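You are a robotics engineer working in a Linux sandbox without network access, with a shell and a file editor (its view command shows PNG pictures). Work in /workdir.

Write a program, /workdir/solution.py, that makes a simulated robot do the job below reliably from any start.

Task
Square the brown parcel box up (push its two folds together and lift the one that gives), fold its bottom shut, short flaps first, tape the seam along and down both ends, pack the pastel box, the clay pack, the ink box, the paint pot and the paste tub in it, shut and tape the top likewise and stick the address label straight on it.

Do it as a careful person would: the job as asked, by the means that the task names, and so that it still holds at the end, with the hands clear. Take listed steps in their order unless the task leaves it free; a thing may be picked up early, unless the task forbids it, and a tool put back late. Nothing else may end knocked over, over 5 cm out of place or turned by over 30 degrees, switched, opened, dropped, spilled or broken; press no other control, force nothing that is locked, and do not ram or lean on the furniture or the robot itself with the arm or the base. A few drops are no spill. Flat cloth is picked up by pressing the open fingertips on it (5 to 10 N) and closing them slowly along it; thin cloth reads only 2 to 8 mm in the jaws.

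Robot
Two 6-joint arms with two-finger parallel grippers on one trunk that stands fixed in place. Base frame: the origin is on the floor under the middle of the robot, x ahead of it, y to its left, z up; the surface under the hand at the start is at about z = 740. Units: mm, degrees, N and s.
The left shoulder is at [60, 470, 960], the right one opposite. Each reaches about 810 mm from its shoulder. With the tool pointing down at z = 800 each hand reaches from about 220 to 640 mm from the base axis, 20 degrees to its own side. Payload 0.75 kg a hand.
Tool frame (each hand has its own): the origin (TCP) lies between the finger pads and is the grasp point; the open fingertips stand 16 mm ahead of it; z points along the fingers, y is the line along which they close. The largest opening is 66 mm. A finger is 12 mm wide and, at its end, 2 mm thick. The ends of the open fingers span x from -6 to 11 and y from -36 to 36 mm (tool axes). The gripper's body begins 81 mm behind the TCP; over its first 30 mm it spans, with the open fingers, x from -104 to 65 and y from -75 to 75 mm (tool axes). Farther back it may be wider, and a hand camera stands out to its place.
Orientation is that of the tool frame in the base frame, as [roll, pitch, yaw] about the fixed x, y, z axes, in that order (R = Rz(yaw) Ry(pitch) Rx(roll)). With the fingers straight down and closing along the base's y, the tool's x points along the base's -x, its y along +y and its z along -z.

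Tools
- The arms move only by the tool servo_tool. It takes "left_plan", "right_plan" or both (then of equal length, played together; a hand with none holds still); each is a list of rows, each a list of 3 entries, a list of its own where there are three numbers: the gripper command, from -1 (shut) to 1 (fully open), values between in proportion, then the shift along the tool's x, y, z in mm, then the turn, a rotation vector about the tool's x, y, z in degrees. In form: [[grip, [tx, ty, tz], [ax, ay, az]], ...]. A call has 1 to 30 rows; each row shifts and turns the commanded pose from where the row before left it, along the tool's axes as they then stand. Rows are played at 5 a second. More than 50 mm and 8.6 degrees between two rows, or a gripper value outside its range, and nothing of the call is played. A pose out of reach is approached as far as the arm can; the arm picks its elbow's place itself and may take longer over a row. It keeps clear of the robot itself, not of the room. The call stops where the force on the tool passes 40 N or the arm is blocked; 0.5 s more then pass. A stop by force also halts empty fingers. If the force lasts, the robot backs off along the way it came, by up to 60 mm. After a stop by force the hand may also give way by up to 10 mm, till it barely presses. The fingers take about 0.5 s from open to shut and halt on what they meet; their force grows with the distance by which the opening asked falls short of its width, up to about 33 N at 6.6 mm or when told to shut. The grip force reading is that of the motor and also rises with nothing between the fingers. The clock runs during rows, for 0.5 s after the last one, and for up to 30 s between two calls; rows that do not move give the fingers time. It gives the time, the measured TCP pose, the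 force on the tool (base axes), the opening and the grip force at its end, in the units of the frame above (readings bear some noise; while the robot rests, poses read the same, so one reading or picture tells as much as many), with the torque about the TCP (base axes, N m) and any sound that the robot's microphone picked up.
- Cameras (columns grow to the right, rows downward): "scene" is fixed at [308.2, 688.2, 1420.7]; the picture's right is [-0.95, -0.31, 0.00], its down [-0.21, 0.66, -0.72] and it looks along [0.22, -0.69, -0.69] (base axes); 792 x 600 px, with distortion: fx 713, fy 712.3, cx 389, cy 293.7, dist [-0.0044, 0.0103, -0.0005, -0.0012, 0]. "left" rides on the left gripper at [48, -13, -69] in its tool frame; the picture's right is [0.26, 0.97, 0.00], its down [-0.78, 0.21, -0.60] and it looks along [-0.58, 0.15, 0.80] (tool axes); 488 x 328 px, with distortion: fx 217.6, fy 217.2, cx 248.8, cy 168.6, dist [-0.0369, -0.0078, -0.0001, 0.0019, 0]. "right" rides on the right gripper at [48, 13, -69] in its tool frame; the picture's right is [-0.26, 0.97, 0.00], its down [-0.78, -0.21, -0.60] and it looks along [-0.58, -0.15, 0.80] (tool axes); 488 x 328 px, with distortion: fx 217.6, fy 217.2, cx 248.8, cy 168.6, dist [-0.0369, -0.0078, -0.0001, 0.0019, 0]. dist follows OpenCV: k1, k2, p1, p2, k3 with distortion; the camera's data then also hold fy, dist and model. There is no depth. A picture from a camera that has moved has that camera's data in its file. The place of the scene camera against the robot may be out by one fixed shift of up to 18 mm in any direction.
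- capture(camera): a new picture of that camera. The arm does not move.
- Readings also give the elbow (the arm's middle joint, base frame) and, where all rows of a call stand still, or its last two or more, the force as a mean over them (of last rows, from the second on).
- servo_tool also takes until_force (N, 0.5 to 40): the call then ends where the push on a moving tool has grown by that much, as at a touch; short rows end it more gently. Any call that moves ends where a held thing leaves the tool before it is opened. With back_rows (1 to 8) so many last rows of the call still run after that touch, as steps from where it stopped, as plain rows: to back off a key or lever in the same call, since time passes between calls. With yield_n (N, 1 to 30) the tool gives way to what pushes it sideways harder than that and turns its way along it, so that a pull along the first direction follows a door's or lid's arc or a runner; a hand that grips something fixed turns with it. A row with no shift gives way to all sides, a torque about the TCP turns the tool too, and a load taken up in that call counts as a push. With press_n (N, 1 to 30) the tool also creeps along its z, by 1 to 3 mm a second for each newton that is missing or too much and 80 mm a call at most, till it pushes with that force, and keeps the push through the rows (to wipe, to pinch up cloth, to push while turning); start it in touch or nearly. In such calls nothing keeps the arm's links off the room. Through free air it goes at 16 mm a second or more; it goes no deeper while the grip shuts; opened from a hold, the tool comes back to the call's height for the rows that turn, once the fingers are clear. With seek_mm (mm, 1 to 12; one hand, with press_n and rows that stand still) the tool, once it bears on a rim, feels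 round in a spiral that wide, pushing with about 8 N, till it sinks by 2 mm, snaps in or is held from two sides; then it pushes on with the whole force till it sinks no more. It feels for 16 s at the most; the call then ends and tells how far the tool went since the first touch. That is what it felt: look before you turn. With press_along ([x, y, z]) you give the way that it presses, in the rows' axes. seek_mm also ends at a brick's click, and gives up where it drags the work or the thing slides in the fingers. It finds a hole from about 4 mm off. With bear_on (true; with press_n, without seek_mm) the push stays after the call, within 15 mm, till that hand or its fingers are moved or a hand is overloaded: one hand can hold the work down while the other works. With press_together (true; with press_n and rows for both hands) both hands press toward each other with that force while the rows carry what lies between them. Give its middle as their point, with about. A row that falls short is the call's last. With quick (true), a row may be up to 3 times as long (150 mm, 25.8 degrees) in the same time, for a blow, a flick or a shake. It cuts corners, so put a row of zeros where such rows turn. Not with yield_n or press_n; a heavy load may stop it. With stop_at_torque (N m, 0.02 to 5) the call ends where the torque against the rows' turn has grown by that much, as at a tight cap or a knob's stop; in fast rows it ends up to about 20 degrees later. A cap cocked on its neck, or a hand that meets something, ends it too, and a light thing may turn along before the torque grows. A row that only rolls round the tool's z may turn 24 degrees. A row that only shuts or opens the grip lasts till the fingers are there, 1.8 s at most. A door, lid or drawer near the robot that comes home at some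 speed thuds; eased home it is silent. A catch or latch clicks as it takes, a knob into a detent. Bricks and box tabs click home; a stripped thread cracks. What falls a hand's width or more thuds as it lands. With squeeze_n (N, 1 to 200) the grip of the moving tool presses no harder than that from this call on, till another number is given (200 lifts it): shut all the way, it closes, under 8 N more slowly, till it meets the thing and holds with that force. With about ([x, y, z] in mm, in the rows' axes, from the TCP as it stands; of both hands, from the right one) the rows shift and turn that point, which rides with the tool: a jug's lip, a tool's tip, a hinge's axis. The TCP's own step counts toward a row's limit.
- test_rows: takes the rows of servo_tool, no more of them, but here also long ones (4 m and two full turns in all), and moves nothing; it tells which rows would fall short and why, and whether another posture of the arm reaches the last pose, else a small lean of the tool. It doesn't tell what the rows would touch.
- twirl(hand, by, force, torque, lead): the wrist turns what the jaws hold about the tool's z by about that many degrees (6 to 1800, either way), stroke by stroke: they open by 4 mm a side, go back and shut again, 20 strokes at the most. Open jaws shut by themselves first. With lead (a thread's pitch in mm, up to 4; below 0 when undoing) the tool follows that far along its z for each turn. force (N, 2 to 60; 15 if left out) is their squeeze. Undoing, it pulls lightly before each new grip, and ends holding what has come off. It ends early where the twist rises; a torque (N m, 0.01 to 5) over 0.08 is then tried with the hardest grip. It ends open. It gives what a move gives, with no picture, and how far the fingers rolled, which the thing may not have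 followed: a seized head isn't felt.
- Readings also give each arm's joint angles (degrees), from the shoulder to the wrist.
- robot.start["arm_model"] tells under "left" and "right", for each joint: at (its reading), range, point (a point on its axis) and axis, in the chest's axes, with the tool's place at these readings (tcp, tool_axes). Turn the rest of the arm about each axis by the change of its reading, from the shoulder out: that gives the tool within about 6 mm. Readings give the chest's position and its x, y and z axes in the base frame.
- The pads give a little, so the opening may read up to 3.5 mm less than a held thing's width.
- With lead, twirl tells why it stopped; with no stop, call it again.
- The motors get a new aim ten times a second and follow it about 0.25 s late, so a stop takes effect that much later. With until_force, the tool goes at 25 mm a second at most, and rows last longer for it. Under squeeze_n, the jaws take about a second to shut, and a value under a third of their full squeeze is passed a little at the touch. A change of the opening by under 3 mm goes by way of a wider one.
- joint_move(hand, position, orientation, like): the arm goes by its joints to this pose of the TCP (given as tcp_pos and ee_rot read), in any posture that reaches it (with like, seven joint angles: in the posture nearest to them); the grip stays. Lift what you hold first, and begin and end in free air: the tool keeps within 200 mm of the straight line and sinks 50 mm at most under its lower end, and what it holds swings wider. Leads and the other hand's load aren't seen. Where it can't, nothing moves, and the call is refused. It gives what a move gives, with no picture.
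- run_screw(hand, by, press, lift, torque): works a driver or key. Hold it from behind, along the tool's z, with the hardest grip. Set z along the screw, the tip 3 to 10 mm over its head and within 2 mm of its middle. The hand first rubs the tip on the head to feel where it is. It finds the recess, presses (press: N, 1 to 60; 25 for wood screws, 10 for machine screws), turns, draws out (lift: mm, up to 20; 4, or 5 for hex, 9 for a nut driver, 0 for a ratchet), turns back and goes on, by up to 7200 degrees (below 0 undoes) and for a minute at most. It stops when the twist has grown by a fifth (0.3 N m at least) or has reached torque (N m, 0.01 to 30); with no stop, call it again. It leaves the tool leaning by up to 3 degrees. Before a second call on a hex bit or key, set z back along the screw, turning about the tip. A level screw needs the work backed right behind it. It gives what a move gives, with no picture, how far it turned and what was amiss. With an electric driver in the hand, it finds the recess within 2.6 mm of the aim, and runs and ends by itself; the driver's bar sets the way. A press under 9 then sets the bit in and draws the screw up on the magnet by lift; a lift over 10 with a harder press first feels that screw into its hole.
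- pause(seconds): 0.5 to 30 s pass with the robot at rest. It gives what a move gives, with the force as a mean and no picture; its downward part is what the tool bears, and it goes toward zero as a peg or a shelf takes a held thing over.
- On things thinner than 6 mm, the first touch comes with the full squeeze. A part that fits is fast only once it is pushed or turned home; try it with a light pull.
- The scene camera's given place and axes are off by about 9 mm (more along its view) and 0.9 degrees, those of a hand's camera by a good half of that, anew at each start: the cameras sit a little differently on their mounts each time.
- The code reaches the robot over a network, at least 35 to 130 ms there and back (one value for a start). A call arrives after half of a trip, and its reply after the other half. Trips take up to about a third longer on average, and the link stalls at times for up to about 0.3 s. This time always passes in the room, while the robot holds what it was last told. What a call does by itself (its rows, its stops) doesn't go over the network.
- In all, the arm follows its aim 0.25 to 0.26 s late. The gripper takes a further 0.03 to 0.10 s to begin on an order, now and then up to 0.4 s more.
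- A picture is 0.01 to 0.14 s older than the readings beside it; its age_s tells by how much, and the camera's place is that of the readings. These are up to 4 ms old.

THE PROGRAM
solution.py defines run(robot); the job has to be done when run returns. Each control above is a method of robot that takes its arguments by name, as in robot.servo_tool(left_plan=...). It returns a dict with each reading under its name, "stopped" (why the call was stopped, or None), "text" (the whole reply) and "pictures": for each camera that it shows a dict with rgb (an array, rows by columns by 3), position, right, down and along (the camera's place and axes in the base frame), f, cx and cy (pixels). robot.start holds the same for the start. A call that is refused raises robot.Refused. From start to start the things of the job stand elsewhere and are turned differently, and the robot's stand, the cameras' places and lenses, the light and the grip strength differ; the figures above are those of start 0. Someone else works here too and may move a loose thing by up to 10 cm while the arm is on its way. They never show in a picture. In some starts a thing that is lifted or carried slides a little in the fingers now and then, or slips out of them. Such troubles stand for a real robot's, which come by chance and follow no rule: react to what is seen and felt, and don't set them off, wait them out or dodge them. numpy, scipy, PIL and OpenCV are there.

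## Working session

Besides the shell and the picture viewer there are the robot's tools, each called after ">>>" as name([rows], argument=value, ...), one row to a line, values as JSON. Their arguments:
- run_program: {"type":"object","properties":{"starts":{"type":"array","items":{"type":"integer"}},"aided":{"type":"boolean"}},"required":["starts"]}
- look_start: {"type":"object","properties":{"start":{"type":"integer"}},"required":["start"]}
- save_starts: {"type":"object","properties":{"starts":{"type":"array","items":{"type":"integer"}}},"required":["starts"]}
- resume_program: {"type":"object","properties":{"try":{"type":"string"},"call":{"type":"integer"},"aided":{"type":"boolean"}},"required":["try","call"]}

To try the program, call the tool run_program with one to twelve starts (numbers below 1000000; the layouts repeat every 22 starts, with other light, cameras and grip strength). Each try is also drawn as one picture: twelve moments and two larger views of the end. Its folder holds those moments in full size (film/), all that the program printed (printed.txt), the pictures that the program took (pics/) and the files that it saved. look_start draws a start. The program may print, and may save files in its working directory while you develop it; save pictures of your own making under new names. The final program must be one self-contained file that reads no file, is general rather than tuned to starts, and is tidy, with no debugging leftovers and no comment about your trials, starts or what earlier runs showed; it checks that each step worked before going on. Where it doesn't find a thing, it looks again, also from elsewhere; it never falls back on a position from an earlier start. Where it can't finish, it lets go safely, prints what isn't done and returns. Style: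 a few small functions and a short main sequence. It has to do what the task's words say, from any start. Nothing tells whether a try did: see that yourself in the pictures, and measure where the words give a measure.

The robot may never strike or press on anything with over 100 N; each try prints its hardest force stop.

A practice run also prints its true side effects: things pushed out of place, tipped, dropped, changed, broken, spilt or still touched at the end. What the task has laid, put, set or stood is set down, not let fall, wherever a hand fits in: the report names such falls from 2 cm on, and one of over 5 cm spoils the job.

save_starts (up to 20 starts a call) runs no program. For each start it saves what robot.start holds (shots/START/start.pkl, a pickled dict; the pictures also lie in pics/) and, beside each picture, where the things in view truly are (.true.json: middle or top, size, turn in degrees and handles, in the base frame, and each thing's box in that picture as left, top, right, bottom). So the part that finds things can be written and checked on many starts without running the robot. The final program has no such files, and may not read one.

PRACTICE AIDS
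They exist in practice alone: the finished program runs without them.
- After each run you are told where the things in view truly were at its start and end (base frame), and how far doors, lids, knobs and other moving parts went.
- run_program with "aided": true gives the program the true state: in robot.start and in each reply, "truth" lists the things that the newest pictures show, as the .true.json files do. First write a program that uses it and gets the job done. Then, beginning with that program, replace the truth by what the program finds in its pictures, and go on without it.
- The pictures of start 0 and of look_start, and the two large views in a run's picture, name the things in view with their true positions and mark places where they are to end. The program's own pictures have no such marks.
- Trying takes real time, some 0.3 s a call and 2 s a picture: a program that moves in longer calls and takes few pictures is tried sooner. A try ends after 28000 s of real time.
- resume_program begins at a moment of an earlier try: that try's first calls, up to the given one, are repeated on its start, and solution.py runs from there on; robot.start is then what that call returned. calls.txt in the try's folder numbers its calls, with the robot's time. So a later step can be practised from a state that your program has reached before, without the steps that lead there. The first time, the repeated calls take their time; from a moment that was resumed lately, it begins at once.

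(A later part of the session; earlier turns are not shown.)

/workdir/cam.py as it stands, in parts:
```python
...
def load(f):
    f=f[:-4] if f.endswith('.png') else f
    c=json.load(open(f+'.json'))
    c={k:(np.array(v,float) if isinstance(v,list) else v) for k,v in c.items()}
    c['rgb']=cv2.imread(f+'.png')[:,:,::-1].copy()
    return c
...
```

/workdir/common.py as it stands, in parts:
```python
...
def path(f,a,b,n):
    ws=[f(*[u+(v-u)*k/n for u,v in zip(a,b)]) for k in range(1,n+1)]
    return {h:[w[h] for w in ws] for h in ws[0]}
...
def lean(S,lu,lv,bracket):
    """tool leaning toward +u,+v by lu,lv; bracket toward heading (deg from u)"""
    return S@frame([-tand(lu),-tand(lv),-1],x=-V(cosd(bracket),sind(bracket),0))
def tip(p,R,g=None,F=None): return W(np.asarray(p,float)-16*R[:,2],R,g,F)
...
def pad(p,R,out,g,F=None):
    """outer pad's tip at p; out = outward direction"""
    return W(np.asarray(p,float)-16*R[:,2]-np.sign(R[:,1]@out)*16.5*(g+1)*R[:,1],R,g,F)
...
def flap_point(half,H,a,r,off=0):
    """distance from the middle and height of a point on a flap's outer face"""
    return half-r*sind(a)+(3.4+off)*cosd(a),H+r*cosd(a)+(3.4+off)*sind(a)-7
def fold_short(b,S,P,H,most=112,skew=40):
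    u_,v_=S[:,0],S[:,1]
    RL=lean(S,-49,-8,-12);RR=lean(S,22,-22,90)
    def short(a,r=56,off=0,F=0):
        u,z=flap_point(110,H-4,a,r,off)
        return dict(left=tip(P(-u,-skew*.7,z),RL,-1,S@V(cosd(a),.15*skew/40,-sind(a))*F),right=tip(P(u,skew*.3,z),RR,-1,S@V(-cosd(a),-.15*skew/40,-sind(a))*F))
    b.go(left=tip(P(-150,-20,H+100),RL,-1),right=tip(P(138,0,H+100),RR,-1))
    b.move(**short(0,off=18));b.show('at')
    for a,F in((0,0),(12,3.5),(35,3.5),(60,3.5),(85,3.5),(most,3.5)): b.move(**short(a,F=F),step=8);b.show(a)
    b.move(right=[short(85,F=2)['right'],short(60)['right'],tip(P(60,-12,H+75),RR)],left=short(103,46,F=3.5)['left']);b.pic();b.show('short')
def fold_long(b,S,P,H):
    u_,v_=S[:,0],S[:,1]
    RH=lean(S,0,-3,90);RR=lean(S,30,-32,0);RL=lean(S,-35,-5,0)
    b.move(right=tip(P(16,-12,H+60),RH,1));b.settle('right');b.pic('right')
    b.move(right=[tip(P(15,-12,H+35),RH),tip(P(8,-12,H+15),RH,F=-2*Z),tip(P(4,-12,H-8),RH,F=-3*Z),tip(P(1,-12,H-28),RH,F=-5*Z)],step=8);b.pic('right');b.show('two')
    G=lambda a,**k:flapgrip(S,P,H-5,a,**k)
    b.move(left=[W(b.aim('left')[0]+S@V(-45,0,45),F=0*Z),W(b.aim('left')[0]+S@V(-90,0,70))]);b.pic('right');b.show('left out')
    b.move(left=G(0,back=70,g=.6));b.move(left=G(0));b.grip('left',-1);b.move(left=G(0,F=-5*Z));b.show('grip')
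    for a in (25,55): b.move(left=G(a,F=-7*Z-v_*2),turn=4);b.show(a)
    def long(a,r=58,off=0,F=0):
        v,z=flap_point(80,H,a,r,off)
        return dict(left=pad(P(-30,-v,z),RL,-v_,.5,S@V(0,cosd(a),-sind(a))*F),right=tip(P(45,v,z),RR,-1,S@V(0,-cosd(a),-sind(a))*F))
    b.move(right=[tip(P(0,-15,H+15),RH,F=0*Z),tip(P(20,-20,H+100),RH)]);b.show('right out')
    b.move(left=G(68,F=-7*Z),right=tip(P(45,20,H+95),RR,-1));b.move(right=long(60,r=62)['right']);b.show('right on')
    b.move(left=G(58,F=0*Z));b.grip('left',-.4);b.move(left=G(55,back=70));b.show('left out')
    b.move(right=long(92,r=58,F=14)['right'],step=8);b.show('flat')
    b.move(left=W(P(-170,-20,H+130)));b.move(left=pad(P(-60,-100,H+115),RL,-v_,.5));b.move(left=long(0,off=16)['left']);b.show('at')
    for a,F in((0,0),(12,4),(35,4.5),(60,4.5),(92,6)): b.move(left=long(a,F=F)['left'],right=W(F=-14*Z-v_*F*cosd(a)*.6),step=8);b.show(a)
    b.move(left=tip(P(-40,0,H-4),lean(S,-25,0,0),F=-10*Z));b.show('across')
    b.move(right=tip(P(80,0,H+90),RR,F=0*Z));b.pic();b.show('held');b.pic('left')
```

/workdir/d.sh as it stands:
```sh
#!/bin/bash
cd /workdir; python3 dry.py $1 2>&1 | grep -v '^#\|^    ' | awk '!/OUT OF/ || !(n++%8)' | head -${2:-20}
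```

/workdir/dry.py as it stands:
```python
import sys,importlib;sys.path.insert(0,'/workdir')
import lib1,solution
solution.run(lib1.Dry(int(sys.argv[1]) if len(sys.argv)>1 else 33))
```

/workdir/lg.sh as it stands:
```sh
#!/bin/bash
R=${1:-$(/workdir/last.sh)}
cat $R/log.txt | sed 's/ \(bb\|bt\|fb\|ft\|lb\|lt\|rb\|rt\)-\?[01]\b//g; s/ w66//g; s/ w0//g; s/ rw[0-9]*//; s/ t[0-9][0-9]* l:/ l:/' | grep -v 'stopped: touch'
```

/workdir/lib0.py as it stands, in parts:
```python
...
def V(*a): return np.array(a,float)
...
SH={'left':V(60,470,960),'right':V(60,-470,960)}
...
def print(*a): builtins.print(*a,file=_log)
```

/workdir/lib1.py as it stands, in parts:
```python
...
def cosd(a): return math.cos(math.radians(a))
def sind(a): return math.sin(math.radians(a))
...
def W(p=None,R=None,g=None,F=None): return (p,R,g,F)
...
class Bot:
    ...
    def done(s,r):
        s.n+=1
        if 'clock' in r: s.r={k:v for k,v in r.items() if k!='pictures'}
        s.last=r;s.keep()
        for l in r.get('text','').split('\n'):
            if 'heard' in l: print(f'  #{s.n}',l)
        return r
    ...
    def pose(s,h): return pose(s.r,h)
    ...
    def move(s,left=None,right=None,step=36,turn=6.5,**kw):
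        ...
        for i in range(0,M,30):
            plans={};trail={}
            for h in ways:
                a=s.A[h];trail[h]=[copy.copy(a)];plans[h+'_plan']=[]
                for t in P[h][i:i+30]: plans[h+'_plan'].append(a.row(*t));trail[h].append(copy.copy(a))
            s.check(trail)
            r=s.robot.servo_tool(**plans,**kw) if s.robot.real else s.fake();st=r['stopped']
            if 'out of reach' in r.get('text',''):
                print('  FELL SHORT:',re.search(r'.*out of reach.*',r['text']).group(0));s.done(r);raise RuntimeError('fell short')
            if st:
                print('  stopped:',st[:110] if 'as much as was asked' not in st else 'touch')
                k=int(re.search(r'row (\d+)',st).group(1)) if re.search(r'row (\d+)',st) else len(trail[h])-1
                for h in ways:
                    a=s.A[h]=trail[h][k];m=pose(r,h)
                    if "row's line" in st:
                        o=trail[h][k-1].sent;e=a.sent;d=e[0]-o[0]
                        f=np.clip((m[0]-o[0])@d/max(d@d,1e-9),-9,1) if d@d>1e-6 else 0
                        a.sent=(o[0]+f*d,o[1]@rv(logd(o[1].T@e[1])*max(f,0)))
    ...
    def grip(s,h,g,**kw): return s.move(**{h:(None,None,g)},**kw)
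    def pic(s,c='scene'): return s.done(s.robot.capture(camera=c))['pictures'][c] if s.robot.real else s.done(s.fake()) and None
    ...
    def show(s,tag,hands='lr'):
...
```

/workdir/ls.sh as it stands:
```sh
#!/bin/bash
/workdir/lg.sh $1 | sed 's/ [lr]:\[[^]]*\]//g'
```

View /workdir/v/a.png

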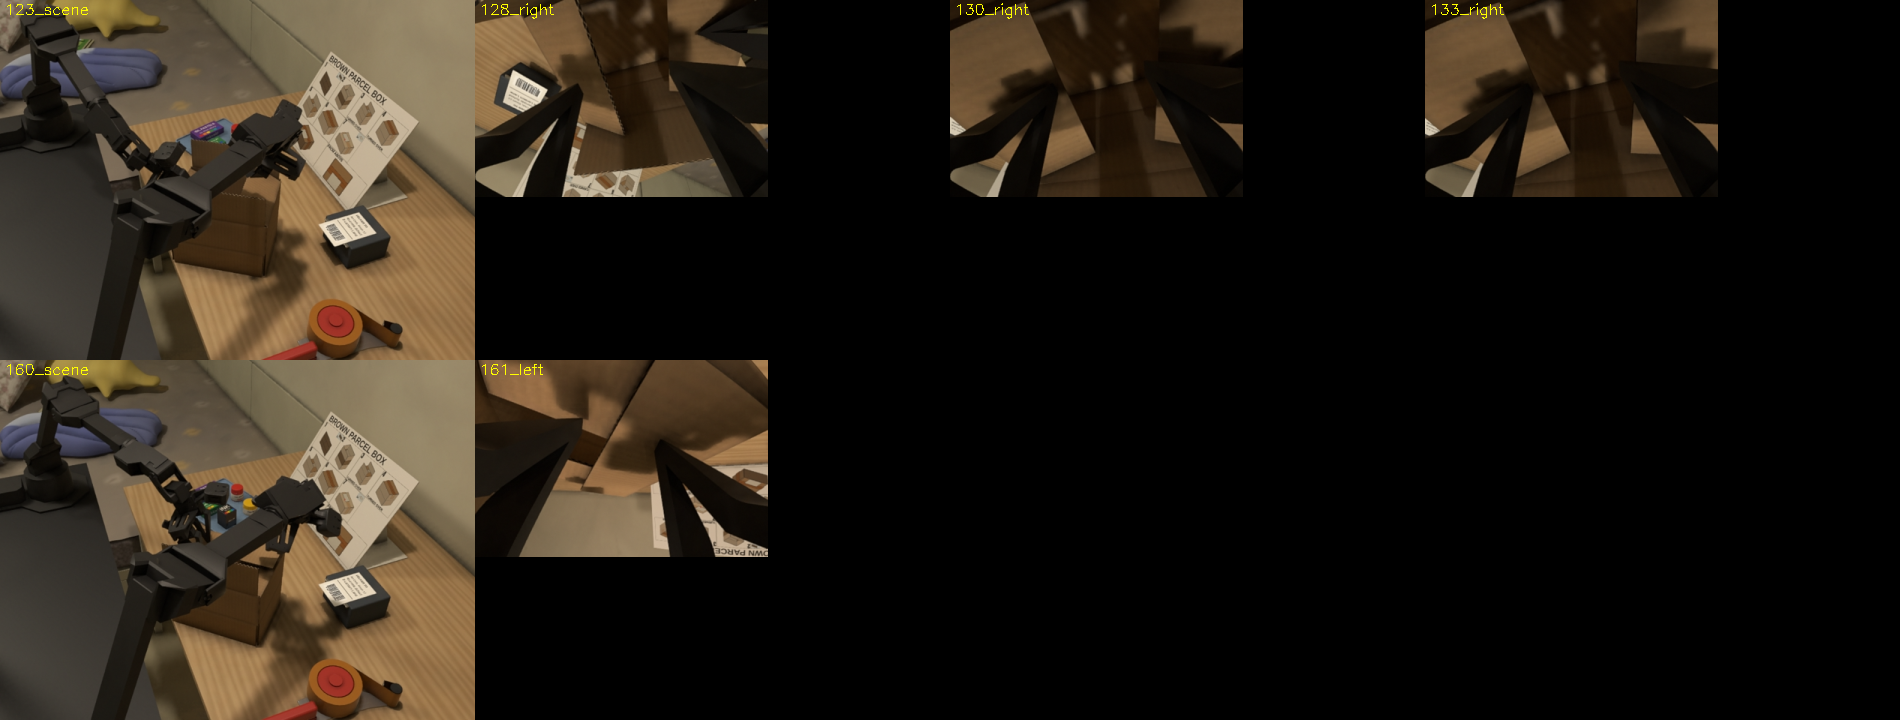

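```bash
cd /workdir; python3 - <<'EOF'
s=open('common.py').read()
s=s.replace("most=112,skew=40","most=112,skew=12")
s=s[:s.index("    def long(a,r=58,off=0,F=0):",s.index('def fold_long'))]+'''    RL=lean(S,-25,15,0);RR=lean(S,15,-35,90)
    def long(a,r=58,off=0,F=0,u=10):
        v,z=flap_point(80,H,a,r,off)
        return dict(left=pad(P(-40,v,z),RL,v_,.5,S@V(0,-cosd(a),-sind(a))*F),right=tip(P(u,-v,z),RR,-1,S@V(0,cosd(a),-sind(a))*F))
    b.move(right=[tip(P(0,-15,H+15),RH,F=0*Z),tip(P(10,-20,H+105),RH)]);b.show('right out')
    b.move(left=G(64,F=-9*Z),right=tip(P(10,-110,H+105),RR,-1));b.move(right=long(0,off=18)['right']);b.show('at')
    for a,F in((0,0),(12,4),(35,4.5),(60,4.5),(80,4.5)): b.move(right=long(a,F=F)['right'],left=W(F=-9*Z-v_*F*cosd(a)*.7),step=8);b.show(a)
    b.move(right=long(92,F=8,u=45)['right'],step=8);b.show(92)
    b.move(left=G(55,F=0*Z));b.grip('left',-.4);b.move(left=G(50,back=70));b.show('left out')
    b.move(left=W(P(-150,60,H+120)));b.move(left=pad(P(-50,75,H+100),RL,v_,.5));b.move(left=long(30,off=15)['left']);b.show('at')
    for a,F in((35,0),(55,3),(75,4.5),(92,6)): b.move(left=long(a,F=F)['left'],step=8);b.show(a)
    b.move(left=tip(P(-40,0,H-4),lean(S,-25,0,0),F=-10*Z));b.show('across')
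    b.move(right=tip(P(50,-60,H+70),RR,F=0*Z));b.pic();b.show('held');b.pic('left')
'''
open('common.py','w').write(s)
s=open('lib1.py').read()
s=s.replace("            s.done(r)\n            if st: break","""                if 'passed its limit' in st or 'blocked' in st:
                    for h in SH:
                        if h not in ways: s.A[h].sent=pose(r,h);s.A[h].push=np.zeros(3)
            s.done(r)\n            if st: break""")
open('lib1.py','w').write(s)
EOF
./d.sh 33; python3 - <<'EOF'
import pickle,sys
sys.path.insert(0,'/workdir')
S=pickle.load(open('/workdir/runs/065_start33/state.pkl','rb'));print(S[115][3]['stopped'])
EOF
```

```text
[419. -60. 740.]
stopped in row 2 (right hand): the force on the tool passed its limit at 40 N (the readings are from after the stop); the commanded pose is now the measured one
```

>>> resume_program(try="043_start33", call=87, aided=true)

```text
start 33: the program ran to its end; ended at 239 s after 48 calls; force stops 0; side effects: pc carton back bottom is still touched; pc carton front bottom is still touched; picture: runs/066_start33/film.png
truly, at the start (base frame, mm): brown parcel box middle [465.0, -25.0, 742.0], turned -90.0 degrees; pastel box middle [524.0, 411.0, 757.0], turned 19.0 degrees; brown parcel box inside top [425.0, -25.0, 823.0], turned -90.0 degrees; clay pack middle [508.0, 320.0, 760.0], turned 19.0 degrees; ink box middle [529.0, 243.0, 773.0], turned 19.0 degrees; paint pot middle [607.0, 355.0, 769.0], turned 109.0 degrees; paste tub middle [619.0, 274.0, 764.0], turned 109.0 degrees; address label middle [679.0, -180.0, 815.0], turned -90.0 degrees; goods tray middle [550.0, 335.0, 745.0], turned 19.0 degrees; brown parcel box front bottom flap middle [379.0, -25.0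, 742.0], turned to 0.0 degrees (shut 90.0, open 0.0); brown parcel box left bottom flap middle [383.0, 5.0, 748.0], turned to 0.0 degrees (shut 90.0, open 0.0); brown parcel box back bottom flap middle [379.0, -185.0, 751.0], turned to 0.0 degrees (shut 90.0, open 0.0); brown parcel box right bottom flap middle [383.0, -215.0, 745.0], turned to -0.0 degrees (shut 90.0, open 0.0); brown parcel box left wall middle [465.0, 5.0, 748.0], turned to 2.0 degrees (shut 90.0, open 0.0); brown parcel box back wall middle [465.0, -185.0, 751.0], turned to 178.0 degrees (shut 90.0, open 0.0); brown parcel box right wall middle [465.0, -215.0, 745.0], turned to 2.0 degrees (shut 90.0, open 0.0)
truly, at the end (base frame, mm): brown parcel box middle [481.0, 14.0, 866.0], turned 144.0 degrees; pastel box middle [524.0, 411.0, 757.0], turned 19.0 degrees; brown parcel box inside top [433.0, -52.0, 906.0], turned 144.0 degrees; clay pack middle [508.0, 320.0, 760.0], turned 19.0 degrees; ink box middle [529.0, 243.0, 773.0], turned 19.0 degrees; paint pot middle [607.0, 355.0, 769.0], turned 109.0 degrees; paste tub middle [619.0, 274.0, 764.0], turned 109.0 degrees; address label middle [679.0, -180.0, 815.0], turned -90.0 degrees; brown parcel box right bottom flap middle [379.0, -10.0, 908.0], turned to 90.0 degrees (shut 90.0, open 0.0); brown parcel box back bottom flap middle [414.0, -89.0, 913.0], turned to 89.2 degrees (shut 90.0, open 0.0); brown parcel box front bottom flap middle [457.0, -19.0, 912.0], turned to 90.3 degrees (shut 90.0, open 0.0); brown parcel box right wall middle [345.0, 12.0, 866.0], turned to 92.3 degrees (shut 90.0, open 0.0); brown parcel box back wall middle [390.0, -122.0, 866.0], turned to 87.7 degrees (shut 90.0, open 0.0); brown parcel box left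 bottom flap middle [492.0, -98.0, 908.0], turned to 90.0 degrees (shut 90.0, open 0.0); brown parcel box right top flap middle [346.0, 12.0, 784.0], turned to 0.1 degrees (shut 90.0, open 0.0); brown parcel box back top flap middle [390.0, -121.0, 780.0], turned to 0.5 degrees (shut 90.0, open 0.0)
truly, parts that move: brown parcel box front bottom flap turns from 90 (shut) to 0 (open) degrees: 0 at the start, -2.1 to 90.3 on the way, 90.3 at the end; brown parcel box left bottom flap turns from 90 (shut) to 0 (open) degrees: 0 at the start, 0 to 115.2 on the way, 90 at the end; brown parcel box back bottom flap turns from 90 (shut) to 0 (open) degrees: 0 at the start, -5.5 to 90.3 on the way, 89.2 at the end; brown parcel box right bottom flap turns from 90 (shut) to 0 (open) degrees: -0 at the start, -1.5 to 113.1 on the way, 90 at the end; brown parcel box left wall turns from 90 (shut) to 0 (open) degrees: 2 at the start, 2 to 92.3 on the way, 92.3 at the end; brown parcel box back wall turns from 90 (shut) to 0 (open) degrees: 178 at the start, 87.7 to 178 on the way, 87.7 at the end; brown parcel box right wall turns from 90 (shut) to 0 (open) degrees: 2 at the start, 2 to 92.3 on the way, 92.3 at the end; brown parcel box back top flap turns from 90 (shut) to 0 (open) degrees: -0.5 at the start, -5.1 to 1.9 on the way, 0.5 at the end
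```

```bash
cd /workdir; ./ls.sh | cut -c1-150
```

```text
#89 at e[0 0 8] F[0 0 2] e[1 2 8] F[2 1 2] | box[478 -2 866] y141 t90 lw83 rb-2
#90 0 e[-1 0 7] F[-2 6 0] e[1 0 9] F[8 4 0] | box[478 -2 866] y141 t90 lw83
#91 12 e[-2 -1 6] F[-5 7 1] e[-1 -1 9] F[12 1 1] | box[477 -3 866] y140 t90 lb12 lw83 rb13
#92 35 e[-5 -2 6] F[-6 7 3] e[2 -5 10] F[12 0 2] | box[477 -3 866] y140 t90 bb-2 lb31 lw84 rb34
#93 60 e[-5 -3 8] F[-6 8 5] e[5 -7 12] F[9 -1 4] | box[477 -3 866] y140 t90 bb-2 fb-2 lb56 lw86 rb58
#94 85 e[-3 -2 14] F[-6 10 12] e[8 -7 17] F[2 -3 17] | box[478 -2 866] y140 t90 bb-5 fb-2 lb76 lw87 rb82
#95 112 e[-1 -4 15] F[1 -2 11] e[5 -4 8] F[1 2 5] | box[474 -6 866] y140 t90 bb-6 lb115 lw88 rb113
#97 short e[1 1 7] F[2 -5 1] e[-1 1 10] F[0 1 -2] | box[472 -6 866] y137 t90 bb-2 lb59 lw87 rb112
[413.6 -63.3 740. ]
#104 two e[0 2 8] F[2 -3 0] e[2 -3 1] F[0 1 5] | box[472 -5 866] y137 t90 bb-2 lb111 lw88 rb112
#106 left out e[0 -1 8] F[2 -4 -1] e[2 -3 -1] F[1 0 6] | box[472 -5 866] y137 t90 bb-2 lb112 lw88 rb100
#110 grip e[1 -1 8] F[1 0 6] w2 e[2 -3 -1] F[2 0 5] | box[471 -5 866] y137 t90 bb-2 fb-2 lb112 lw88 rb100
#111 25 e[1 -2 11] F[1 3 13] w2 e[1 -3 -2] F[0 -1 5] | box[470 -5 866] y138 t90 bb-2 bt2 fb21 lb112 lw88 rb100
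#112 55 e[-3 -6 10] F[3 0 12] w3 e[1 -3 -2] F[0 1 4] | box[470 -5 866] y138 t90 bb-2 bt2 fb54 lb113 lw88 rb100
#113 right out e[-5 -7 10] F[2 0 12] w3 e[-4 1 7] F[-4 -6 -4] | box[469 -6 867] y138 t90 bb-2 fb54 ft-2 lb89 rb86
#115 at e[-2 -2 9] F[1 -1 16] w2 e[0 -1 7] F[0 0 2] | box[472 0 867] y138 t90 bb-2 fb64 lb89 lw88 rb87
#116 0 e[-2 -3 9] F[1 0 16] w3 e[-1 -2 7] F[-3 -2 -1] | box[472 0 867] y138 t90 bb-2 fb64 lb89 lw88 rb87
#117 12 e[-1 -2 8] F[3 0 14] w3 e[1 0 7] F[-5 -4 0] | box[474 1 867] y138 t90 bb8 fb65 lb89 lw88 rb87
#118 35 e[8 5 5] F[7 0 14] w3 e[2 -4 6] F[-6 -8 1] | box[484 13 865] y141 t90 bb12 fb67 lb89 lw88 rb88
#119 60 e[10 6 5] F[4 -1 13] w3 e[4 -2 12] F[-4 -5 9] | box[485 15 865] y141 t89 bb38 fb67 lb89 lw88 rb88
#120 80 e[13 9 4] F[6 4 13] w3 e[4 -1 23] F[-7 -9 18] | box[488 18 864] y141 t89 bb49 fb68 lb89 lw88 rb89
#121 92 e[15 11 3] F[6 3 12] w3 e[-19 23 34] F[-14 -4 27] | box[489 20 863] y141 t89 bb49 fb68 lb89 lw88 rb89
#124 left out e[-2 -2 8] F[1 -4 -2] w19 e[-7 9 15] F[-2 2 16] | box[484 17 866] y144 t90 bb90 bt-2 fb38 lb90 lw92 rb90
#127 at e[-2 0 11] F[0 -1 1] w50 e[-7 9 15] F[-2 2 16] | box[484 17 866] y144 t90 bb90 bt-2 fb38 lb90 lw92 rb90
#128 35 e[3 2 11] F[2 -1 3] w49 e[-7 9 15] F[-2 1 17] | box[484 17 866] y144 t90 bb90 bt-2 fb44 lb90 lw92 rb90
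#129 55 e[2 2 8] F[3 2 4] w50 e[-7 9 15] F[-3 1 18] | box[484 17 866] y144 t90 bb90 bt-2 fb63 lb90 lw92 rb90
#130 75 e[4 3 6] F[3 0 5] w50 e[-7 9 15] F[-3 1 17] | box[484 17 866] y144 t90 bb90 bt-2 fb80 lb90 lw92 rb90
#131 92 e[4 4 9] F[0 1 14] w49 e[-7 9 15] F[-2 1 16] | box[484 17 866] y144 t90 bb90 bt-2 fb90 lb90 lw92 rb90
#132 across e[2 2 8] F[1 1 12] w50 e[-7 9 15] F[-2 2 16] | box[484 17 866] y144 t90 bb90 bt-2 fb90 lb90 lw92 rb90
#134 held e[-1 0 9] F[0 0 11] w49 e[-2 0 4] F[1 1 -2] | box[481 14 866] y144 t90 bb89 fb90 lb90 rb90
```

```bash
cd /workdir; ls; cat lib0.py; cat lib1.py
```

```text
__pycache__
cam.py
common.py
d.sh
dry.py
fitf.py
fitk.py
kin.py
last.sh
lay.py
layouts.pkl
lg.sh
lib0.py
lib1.py
ls.sh
mont.py
pics
runs
shots
solution.py
srch.py
start0
t.py
t2.py
t3.py
t4.py
t5.py
t6.py
t7.py
t8.py
tab.py
v
import numpy as np, cv2, math, pickle, os
from scipy.spatial.transform import Rotation as Rot
np.set_printoptions(precision=1,suppress=True,linewidth=160)
def rv(v): return Rot.from_rotvec(np.radians(v)).as_matrix()
def Rz(a): return rv([0,0,a])
def Ry(a): return rv([0,a,0])
def Rx(a): return rv([a,0,0])
def logd(R): return np.degrees(Rot.from_matrix(R).as_rotvec())
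def V(*a): return np.array(a,float)
def unit(v): v=np.asarray(v,float); return v/np.linalg.norm(v)
DOWN=np.diag([-1.,1,-1])
def frame(z,y=None,x=None):
    z=unit(z)
    if y is not None:
        y=unit(np.asarray(y,float)-z*np.dot(y,z)); x=np.cross(y,z)
    else:
        x=unit(np.asarray(x,float)-z*np.dot(x,z)); y=np.cross(z,x)
    return np.array([x,y,z]).T
def pose(r,h): return np.array(r[h+'_tcp_pos'],float),Rot.from_euler('xyz',r[h+'_ee_rot'],degrees=True).as_matrix()
SH={'left':V(60,470,960),'right':V(60,-470,960)}
LO=V(-175,-104,2,-175,-105,-175);HI=V(175,70,178,175,126,175)
def chain(h,q):
    s=-1 if h=='left' else 1
    R1=Rz(s*q[0]);R2=R1@Ry(q[1]);el=SH[h]+R2@V(59.55,0,300)
    R3=R2@Ry(q[2]);w=el+R3@V(0,0,300);R4=R3@Rz(s*q[3]);R5=R4@Ry(q[4]);R6=R5@Rz(s*q[5])
    return el,w,w+R6@V(0,0,199.8),R6
def fk(h,q): return chain(h,q)[2:]
def ik(h,p,R,flip=False):
    s=-1 if h=='left' else 1
    w=np.asarray(p,float)-R[:,2]*199.8-SH[h]
    a=math.degrees(math.atan2(w[1],w[0]));r=math.hypot(w[0],w[1]);d=np.linalg.norm(w)
    L1=math.hypot(59.55,300);b=math.degrees(math.atan2(59.55,300))
    c=(d*d-L1*L1-9e4)/(600*L1)
    if c>1: return None
    e=math.degrees(math.acos(c))
    q2=math.degrees(math.atan2(r,w[2])-math.atan2(300*math.sin(math.radians(e)),L1+300*c))-b
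    q3=e+b
    M=(Rz(a)@Ry(q2+q3)).T@R
    q4=math.degrees(math.atan2(M[1,2],M[0,2]));q5=math.degrees(math.acos(np.clip(M[2,2],-1,1)));q6=math.degrees(math.atan2(M[2,1],-M[2,0]))
    if flip: q4,q5,q6=(q4+360)%360-180,-q5,(q6+360)%360-180
    return V(s*a,q2,q3,s*q4,q5,s*q6)
def reach(h,p,R): return np.linalg.norm(np.asarray(p,float)-R[:,2]*199.8-SH[h])
def joints(r,h): return np.delete(np.array(r[h+'_joint angles']),2)
class Bot:
    def __init__(s,robot,state=None):
        s.robot=robot;s.r=robot.start;s.n=0
        s.cmd={h:pose(s.r,h) for h in SH};s.g={h:1. for h in SH}
        if state: s.cmd,s.g,s.n=pickle.load(open(f'/workdir/runs/{state[0]}/state.pkl','rb'))[state[1]]
        s.states={};s.hist=[]
    def done(s,r):
        s.n+=1
        if 'clock' in r: s.r=r
        s.last=r
        s.states[s.n]=(dict(s.cmd),dict(s.g),s.n);pickle.dump(s.states,open('state.pkl','wb'))
        s.hist.append((s.n,dict(s.cmd),{k:v for k,v in r.items() if k!='pictures'}));pickle.dump(s.hist,open('hist.pkl','wb'))
        return r
    def pose(s,h): return pose(s.r,h)
    def move(s,left=None,right=None,step=45,turn=8,**kw):
        ways={h:(w if isinstance(w,list) else [w]) for h,w in(('left',left),('right',right)) if w is not None}
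        N=max(len(w) for w in ways.values());P={h:[] for h in ways};cur={h:(*s.cmd[h],s.g[h]) for h in ways}
        for i in range(N):
            tg={};n=1
            for h,w in ways.items():
                t=w[min(i,len(w)-1)];p,R,g=cur[h]
                q=p if t[0] is None else np.array(t[0],float);S=R if len(t)<2 or t[1] is None else t[1];g=t[2] if len(t)>2 else g
                tg[h]=(q,S,g);n=max(n,math.ceil(max(np.linalg.norm(q-p)/step,np.linalg.norm(logd(R.T@S))/turn)-1e-6))
            for h in ways:
                p,R,_=cur[h];q,S,g=tg[h];a=logd(R.T@S)
                for k in range(1,n+1): P[h].append((p+(q-p)*k/n,R@rv(a*k/n),g))
                cur[h]=tg[h]
        M=len(next(iter(P.values())))
        for i in range(0,M,30):
            plans={};c0=dict(s.cmd)
            for h in ways:
                p,R=s.cmd[h];rows=[]
                for q,S,g in P[h][i:i+30]:
                    if reach(h,q,S)>604: print('OUT OF REACH',h,q,reach(h,q,S))
                    rows.append([float(g),(R.T@(q-p)).tolist(),logd(R.T@S).tolist()]);p,R=q,S
                plans[h+'_plan']=rows;s.cmd[h]=(p,R);s.g[h]=g
            r=s.robot.servo_tool(**plans,**kw)
            if r['stopped']:
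                print('  stopped:',r['stopped'] if 'as much as was asked' not in r['stopped'] else 'touch')
                import re
                m=re.search(r'row (\d+)',r['stopped'])
                for h in ways:
                    if "row's line" in r['stopped']:
                        k=i+int(m.group(1))-1;a=P[h][k-1] if k>i else c0[h];e=P[h][k];d=e[0]-a[0]
                        f=np.clip((pose(r,h)[0]-a[0])@d/max(d@d,1e-9),-9,1) if d@d>1e-6 else 0
                        s.cmd[h]=(a[0]+f*d,a[1]@rv(logd(a[1].T@e[1])*max(f,0)))
                    else: s.cmd[h]=pose(r,h)
            s.done(r)
            if r['stopped']: break
        return r
    def grip(s,h,g,**kw): return s.move(**{h:(None,None,g)},**kw)
    def pic(s,c='scene'): return s.done(s.robot.capture(camera=c))['pictures'][c]
    def pause(s,t): return s.done(s.robot.pause(seconds=t))
    def jm(s,h,p,R,like=None):
        kw={} if like is None else {'like':np.insert(like,2,0).tolist()}
        r=s.robot.joint_move(hand=h,position=list(map(float,p)),orientation=Rot.from_matrix(R).as_euler('xyz',degrees=True).tolist(),**kw)
        s.cmd[h]=(np.array(p,float),R);return s.done(r)
    def truth(s): return {t['name'].replace('brown parcel ',''):t for t in s.last.get('truth',s.r.get('truth',[]))} if hasattr(s,'last') else {t['name'].replace('brown parcel ',''):t for t in s.r.get('truth',[])}
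    def show(s,tag,hands='lr'):
        o=f'#{s.n} {tag} t{s.r["clock"]:.0f}'
        for h in SH:
            if h[0] in hands:
                p,R=s.pose(h);o+=f' {h[0]}:{p.round().astype(int)} e{(p-s.cmd[h][0]).round().astype(int)} F{np.round(s.r[h+"_contact_force"]).astype(int)} w{s.r[h+"_width"]:.0f}'
        T=s.truth()
        if 'box' in T: b=T['box'];o+=f' | box{[int(x) for x in b["centre"]]} y{b["yaw"]:.0f} t{b["tilt"]}'
        for k,t in sorted(T.items()):
            if k.startswith('box ') and 'now' in t: o+=' '+''.join(w[0] for w in k.split()[1:3])+f'{t["now"]:.0f}'
        print(o)
import builtins
_log=open('log.txt','w',buffering=1) if os.path.basename(os.getcwd())!='workdir' else None
def print(*a): builtins.print(*a,file=_log)
import warnings;warnings.simplefilter('ignore')
import numpy as np, cv2, math, pickle, os, re, builtins, copy
from scipy.spatial.transform import Rotation as Rot
np.set_printoptions(precision=1,suppress=True,linewidth=200)
from lib0 import rv,Rz,Ry,Rx,logd,V,unit,DOWN,frame,pose,SH,LO,HI,chain,fk,ik,reach,joints,print
X,Y,Z=np.eye(3)
def cosd(a): return math.cos(math.radians(a))
def sind(a): return math.sin(math.radians(a))
def grav(h,q):
    el,w,p,R=chain(h,q);a=np.cross(Z,unit((w-SH[h])*[1,1,0]));s=-1 if h=='left' else 1
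    c=w+R[:,2]*100;f=(el+w)/2;u=(SH[h]+el)/2;G=V(0,0,-9.81e-3)
    t=lambda o,ax,ms:sum(np.cross(x-o,G*m)@ax for x,m in ms)
    return t(SH[h],a,[(c,.9),(f,.9),(u,.8)]),t(w,unit(w-el)*s,[(c,.9)])
def lead(h,q,way):
    g2,g4=grav(h,q)
    sag=V(0,.13*g2+.1,.33,.45*g4,0,0);fr=V(.11,.28+.065*abs(g2),.42,.2,.22,.2)
    return fr*way-sag
def wrap(a): return (np.asarray(a)+180)%360-180
def jac(h,q):
    p,R=fk(h,q);J=np.zeros((6,6))
    for j in range(6):
        d=q.copy();d[j]+=.01;p2,R2=fk(h,d);J[:3,j]=(p2-p)/1000/np.radians(.01);J[3:,j]=logd(R2@R.T)/.01
    return J
STIFF=V(60,265,227,14,37,10)
def balls(h,q,g):
    el,w,p,R=chain(h,q);o=16.5*(g+1);s=-1 if h=='left' else 1
    B=[(0,k*(o+d),z,r) for k in(-1,1) for d,z,r in((1,10,6),(3,-4,9),(6,-20,14),(9,-42,22))]
    B+=[(0,y,-85,21) for y in(-60,-30,0,30,60)]+[(48,13*s,-69,16),(-10,0,-115,28),(-50,0,-118,22),(-82,0,-115,29),(0,0,-150,32),(0,0,-200,32)]
    B=np.array(B,float);P=np.c_[p+B[:,:3]@R.T,B[:,3]]
    return np.r_[P,[[*(w+(el-w)*t),30] for t in np.arange(.12,1.01,.11)]]
def gap(A,B): return (np.linalg.norm(A[:,None,:3]-B[None,:,:3],axis=2)-A[:,None,3]-B[None,:,3]).min()
def near(q,q0):
    alt=q+V(0,0,0,180,-2*q[4],180)
    c=[q0+wrap(x-q0) for x in(q,alt)]
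    return min(c,key=lambda x:np.abs(x-q0).sum())
class Arm:
    def __init__(s,h,r):
        s.h=h;s.aim=pose(r,h);s.sent=pose(r,h);s.g=1.;s.way=np.zeros(6);s.trim=np.zeros(6);s.push=np.zeros(3);s.q=ik(h,*s.aim);s.j=joints(r,h)
    def row(s,p,R,g,push):
        q=ik(s.h,p,R)
        if q is None or reach(s.h,p,R)>604.5:
            print('OUT OF REACH',s.h,p,reach(s.h,p,R));q=s.q;P,S=p,R
        else:
            dq=wrap(q-s.q);s.way=np.clip(s.way+dq/.15,-1,1);s.trim=s.trim*np.exp(-np.abs(dq).max()/25)
            at=R@getattr(s,'at',0*Z)/1000;m,c=getattr(s,'load',(0,0*Z));w=np.r_[push+m*Z,np.cross(at,push)+np.cross(R@c/1000,m*Z)]
            extra=np.degrees(jac(s.h,q).T@w/STIFF) if np.any(w) else 0
            P,S=fk(s.h,q+lead(s.h,q,s.way)+s.trim+extra)
        p0,R0=s.sent;d=P-p0;w=logd(R0.T@S);k=max(1,np.linalg.norm(d)/49.5,np.linalg.norm(w)/8.5);P=p0+d/k;S=R0@rv(w/k)
        s.sent=(P,S);s.aim=(p,R);s.q=q;s.j=near(q,s.j);s.g=g;s.push=push
        return [float(g),(R0.T@(P-p0)).tolist(),logd(R0.T@S).tolist()]
def W(p=None,R=None,g=None,F=None): return (p,R,g,F)
class Wrap:
    def __init__(s,r): s._r=r;s.real=not isinstance(r,Dry)
    def __getattr__(s,k): return getattr(s._r,k)
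class Dry:
    def __init__(s,n): s.start=pickle.load(open(f'/workdir/shots/{n}/start.pkl','rb'))
class Bot:
    def __init__(s,robot,state=None):
        robot=Wrap(robot);s.robot=robot;s.r=s.last=robot.start;s.n=0;s.mem={}
        if state: s.A,s.n,s.mem,s.r=pickle.load(open(f'/workdir/runs/{state[0]}/state.pkl','rb'))[state[1]]
        else: s.A={h:Arm(h,s.r) for h in SH}
        s.states={};s.hist=[]
        if state:
            old=pickle.load(open(f'/workdir/runs/{state[0]}/state.pkl','rb'));s.states={k:v for k,v in old.items() if k<=state[1]}
    def done(s,r):
        s.n+=1
        if 'clock' in r: s.r={k:v for k,v in r.items() if k!='pictures'}
        s.last=r;s.keep()
        for l in r.get('text','').split('\n'):
            if 'heard' in l: print(f'  #{s.n}',l)
        return r
    def keep(s):
        if not s.robot.real: return
        s.states[s.n]=copy.deepcopy((s.A,s.n,s.mem,s.r));pickle.dump(s.states,open('state.pkl','wb'))
    def pose(s,h): return pose(s.r,h)
    def aim(s,h): return s.A[h].aim
    def move(s,left=None,right=None,step=36,turn=6.5,**kw):
        ways={h:(w if isinstance(w,list) else [w]) for h,w in(('left',left),('right',right)) if w is not None}
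        N=max(len(w) for w in ways.values());P={h:[] for h in ways};cur={h:(*s.A[h].aim,s.A[h].g,s.A[h].push) for h in ways}
        for i in range(N):
            tg={};n=1
            for h,w in ways.items():
                t=tuple(w[min(i,len(w)-1)])+(None,)*4
                tg[h]=tuple(c if x is None else (np.array(x,float) if k in(0,3) else x) for k,(c,x) in enumerate(zip(cur[h],t)))
                n=max(n,math.ceil(max(np.linalg.norm(tg[h][0]-cur[h][0])/step,np.linalg.norm(logd(cur[h][1].T@tg[h][1]))/turn,np.linalg.norm(tg[h][3]-cur[h][3])/3)-1e-6))
            for h in ways:
                p,R,_,F=cur[h];q,S,g,G=tg[h];a=logd(R.T@S)
                for k in range(1,n+1): P[h].append((p+(q-p)*k/n,R@rv(a*k/n),g,F+(G-F)*k/n))
                cur[h]=tg[h]
        M=len(next(iter(P.values())))
        for i in range(0,M,30):
            plans={};trail={}
            for h in ways:
                a=s.A[h];trail[h]=[copy.copy(a)];plans[h+'_plan']=[]
                for t in P[h][i:i+30]: plans[h+'_plan'].append(a.row(*t));trail[h].append(copy.copy(a))
            s.check(trail)
            r=s.robot.servo_tool(**plans,**kw) if s.robot.real else s.fake();st=r['stopped']
            if 'out of reach' in r.get('text',''):
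                print('  FELL SHORT:',re.search(r'.*out of reach.*',r['text']).group(0));s.done(r);raise RuntimeError('fell short')
            if st:
                print('  stopped:',st[:110] if 'as much as was asked' not in st else 'touch')
                k=int(re.search(r'row (\d+)',st).group(1)) if re.search(r'row (\d+)',st) else len(trail[h])-1
                for h in ways:
                    a=s.A[h]=trail[h][k];m=pose(r,h)
                    if "row's line" in st:
                        o=trail[h][k-1].sent;e=a.sent;d=e[0]-o[0]
                        f=np.clip((m[0]-o[0])@d/max(d@d,1e-9),-9,1) if d@d>1e-6 else 0
                        a.sent=(o[0]+f*d,o[1]@rv(logd(o[1].T@e[1])*max(f,0)))
                    else: a.sent=m
                    a.aim=(m[0],a.aim[1]);a.push=np.zeros(3);q=ik(h,*a.aim);a.q=a.q if q is None else q
                if 'passed its limit' in st or 'blocked' in st:
                    for h in SH:
                        if h not in ways: s.A[h].sent=pose(r,h);s.A[h].push=np.zeros(3)
            s.done(r)
            if st: break
        return r
    def go(s,**tg):
        Q={h:(s.A[h].q,ik(h,t[0],t[1])) for h,t in tg.items()}
        for h,(a,e) in Q.items():
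            if e is None: print('OUT OF REACH go',h,tg[h][0],reach(h,*tg[h][:2]));raise RuntimeError('reach')
        for h,(a,e) in list(Q.items()):
            a=s.A[h].j;c=[wrap(x) for x in(e,e+V(0,0,0,180,-2*e[4],180))]
            Q[h]=(a,c[int(a[4]<0)])
        n=2
        while True:
            P={h:[fk(h,a+(e-a)*k/n) for k in range(n+1)] for h,(a,e) in Q.items()}
            w=max(max(np.linalg.norm(u[0]-v[0])/42,np.linalg.norm(logd(u[1].T@v[1]))/7.6) for p in P.values() for u,v in zip(p,p[1:]))
            w=max(w,max(np.abs(e-a).max()/n/12 for a,e in Q.values()))
            if w<=1: break
            n=max(n+1,int(n*w))
        if 'box' in s.mem:
            S,O,hs=s.mem['box']
            for h,(a,e) in Q.items():
                d=[]
                for k in range(n+1):
                    B=balls(h,a+(e-a)*k/n,tg[h][2] if tg[h][2] is not None else s.A[h].g);d.append((np.linalg.norm(np.maximum(np.abs((B[:,:3]-O)@S)-hs,0),axis=1)-B[:,3]).min())
                if min(d)<10: print(f'  WARN #{s.n+1} box',h,np.round(d).astype(int))
        return s.move(**{h:[W(*x,tg[h][2]) for x in P[h][1:]] for h in P},step=43,turn=7.7)
    def fake(s):
        r=dict(s.r);r['stopped']=None;r['text']=''
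        for h,a in s.A.items(): r[h+'_tcp_pos']=list(a.aim[0]);r[h+'_ee_rot']=list(Rot.from_matrix(a.aim[1]).as_euler('xyz',degrees=True));r[h+'_joint angles']=list(np.insert(a.j,2,0))
        return r
    def check(s,trail):
        n=len(next(iter(trail.values())));worst={}
        for k in range(n):
            A={h:trail[h][k] if h in trail else s.A[h] for h in SH};B={h:balls(h,A[h].q,A[h].g) for h in SH}
            c={'arms':gap(*B.values())-15}
            for h in trail:
                j=A[h].j;m=np.minimum(j-LO,HI-j);c[f'{h} J{m.argmin()+1}']=m.min()-3;c[h+' table']=(B[h][8:,2]-B[h][8:,3]).min()-745
                c[h+' sing']=abs(j[4])-8
                if k: c[h+' fast']=22-np.abs(j-trail[h][k-1].j).max()
                P=B[h][B[h][:,0]-B[h][:,3]<175]
                if len(P): c[h+' stand']=(P[:,2]-P[:,3]).min()-845
            for key,v in c.items():
                if v<worst.get(key,(0,))[0]: worst[key]=(v,k)
        if worst: print(f'  WARN #{s.n+1}',{k:(round(float(v[0])),v[1]) for k,v in worst.items()})
    def settle(s,*hands,tol=1.2,n=3):
        for i in range(n):
            W={}
            for h in hands:
                a=s.A[h];m=s.pose(h)
                if np.linalg.norm(m[0]-a.aim[0])<tol: continue
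                e=wrap(a.q-ik(h,*m));big=np.abs(e)>.07
                back=big&(e*a.way<0.5*np.abs(e))
                a.trim=a.trim+np.clip(np.where(big,np.where(back,.6*e,e),0),-1.5,1.5);a.way=np.where(big,np.sign(e),a.way);W[h]=[(None,)]*2
            if not W: break
            s.move(**W)
    def grip(s,h,g,**kw): return s.move(**{h:(None,None,g)},**kw)
    def pic(s,c='scene'): return s.done(s.robot.capture(camera=c))['pictures'][c] if s.robot.real else s.done(s.fake()) and None
    def pause(s,t): return s.done(s.robot.pause(seconds=t) if s.robot.real else s.fake())
    def jm(s,h,p,R,like=None):
        kw={} if like is None else {'like':np.insert(like,2,0).tolist()}
        r=s.robot.joint_move(hand=h,position=list(map(float,p)),orientation=Rot.from_matrix(R).as_euler('xyz',degrees=True).tolist(),**kw) if s.robot.real else None
        a=s.A[h];a.aim=a.sent=(np.array(p,float),R);a.q=ik(h,*a.aim);a.trim=np.zeros(6);a.push=np.zeros(3)
        a.j=joints(r,h) if r else (a.q if like is None else near(a.q,np.array(like,float)));return s.done(r or s.fake())
    def truth(s):
        T=s.mem.setdefault('T',{});new={t['name'].replace('brown parcel ',''):t for t in list(s.r.get('truth',[]))+list(s.last.get('truth',[]))};T.update(new);return new
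    def show(s,tag,hands='lr'):
        o=f'#{s.n} {tag} t{s.r["clock"]:.0f}'
        for h in SH:
            if h[0] in hands:
                p,R=s.pose(h);o+=f' {h[0]}:{p.round().astype(int)} e{(p-s.A[h].aim[0]).round().astype(int)} F{np.round(s.r[h+"_contact_force"]).astype(int)} w{s.r[h+"_width"]:.0f}'
        T=s.truth()
        if 'box' in T: b=T['box'];o+=f' | box{[int(x) for x in b["centre"]]} y{b["yaw"]:.0f} t{b["tilt"]}'
        for k,t in sorted(T.items()):
            if k.startswith('box ') and 'now' in t and k not in('box back wall',): o+=' '+''.join(w[0] for w in k.split()[1:3])+f'{t["now"]:.0f}'
        print(re.sub(r'\[ +','[',re.sub(r'  +',' ',o)).replace(',',''))
```

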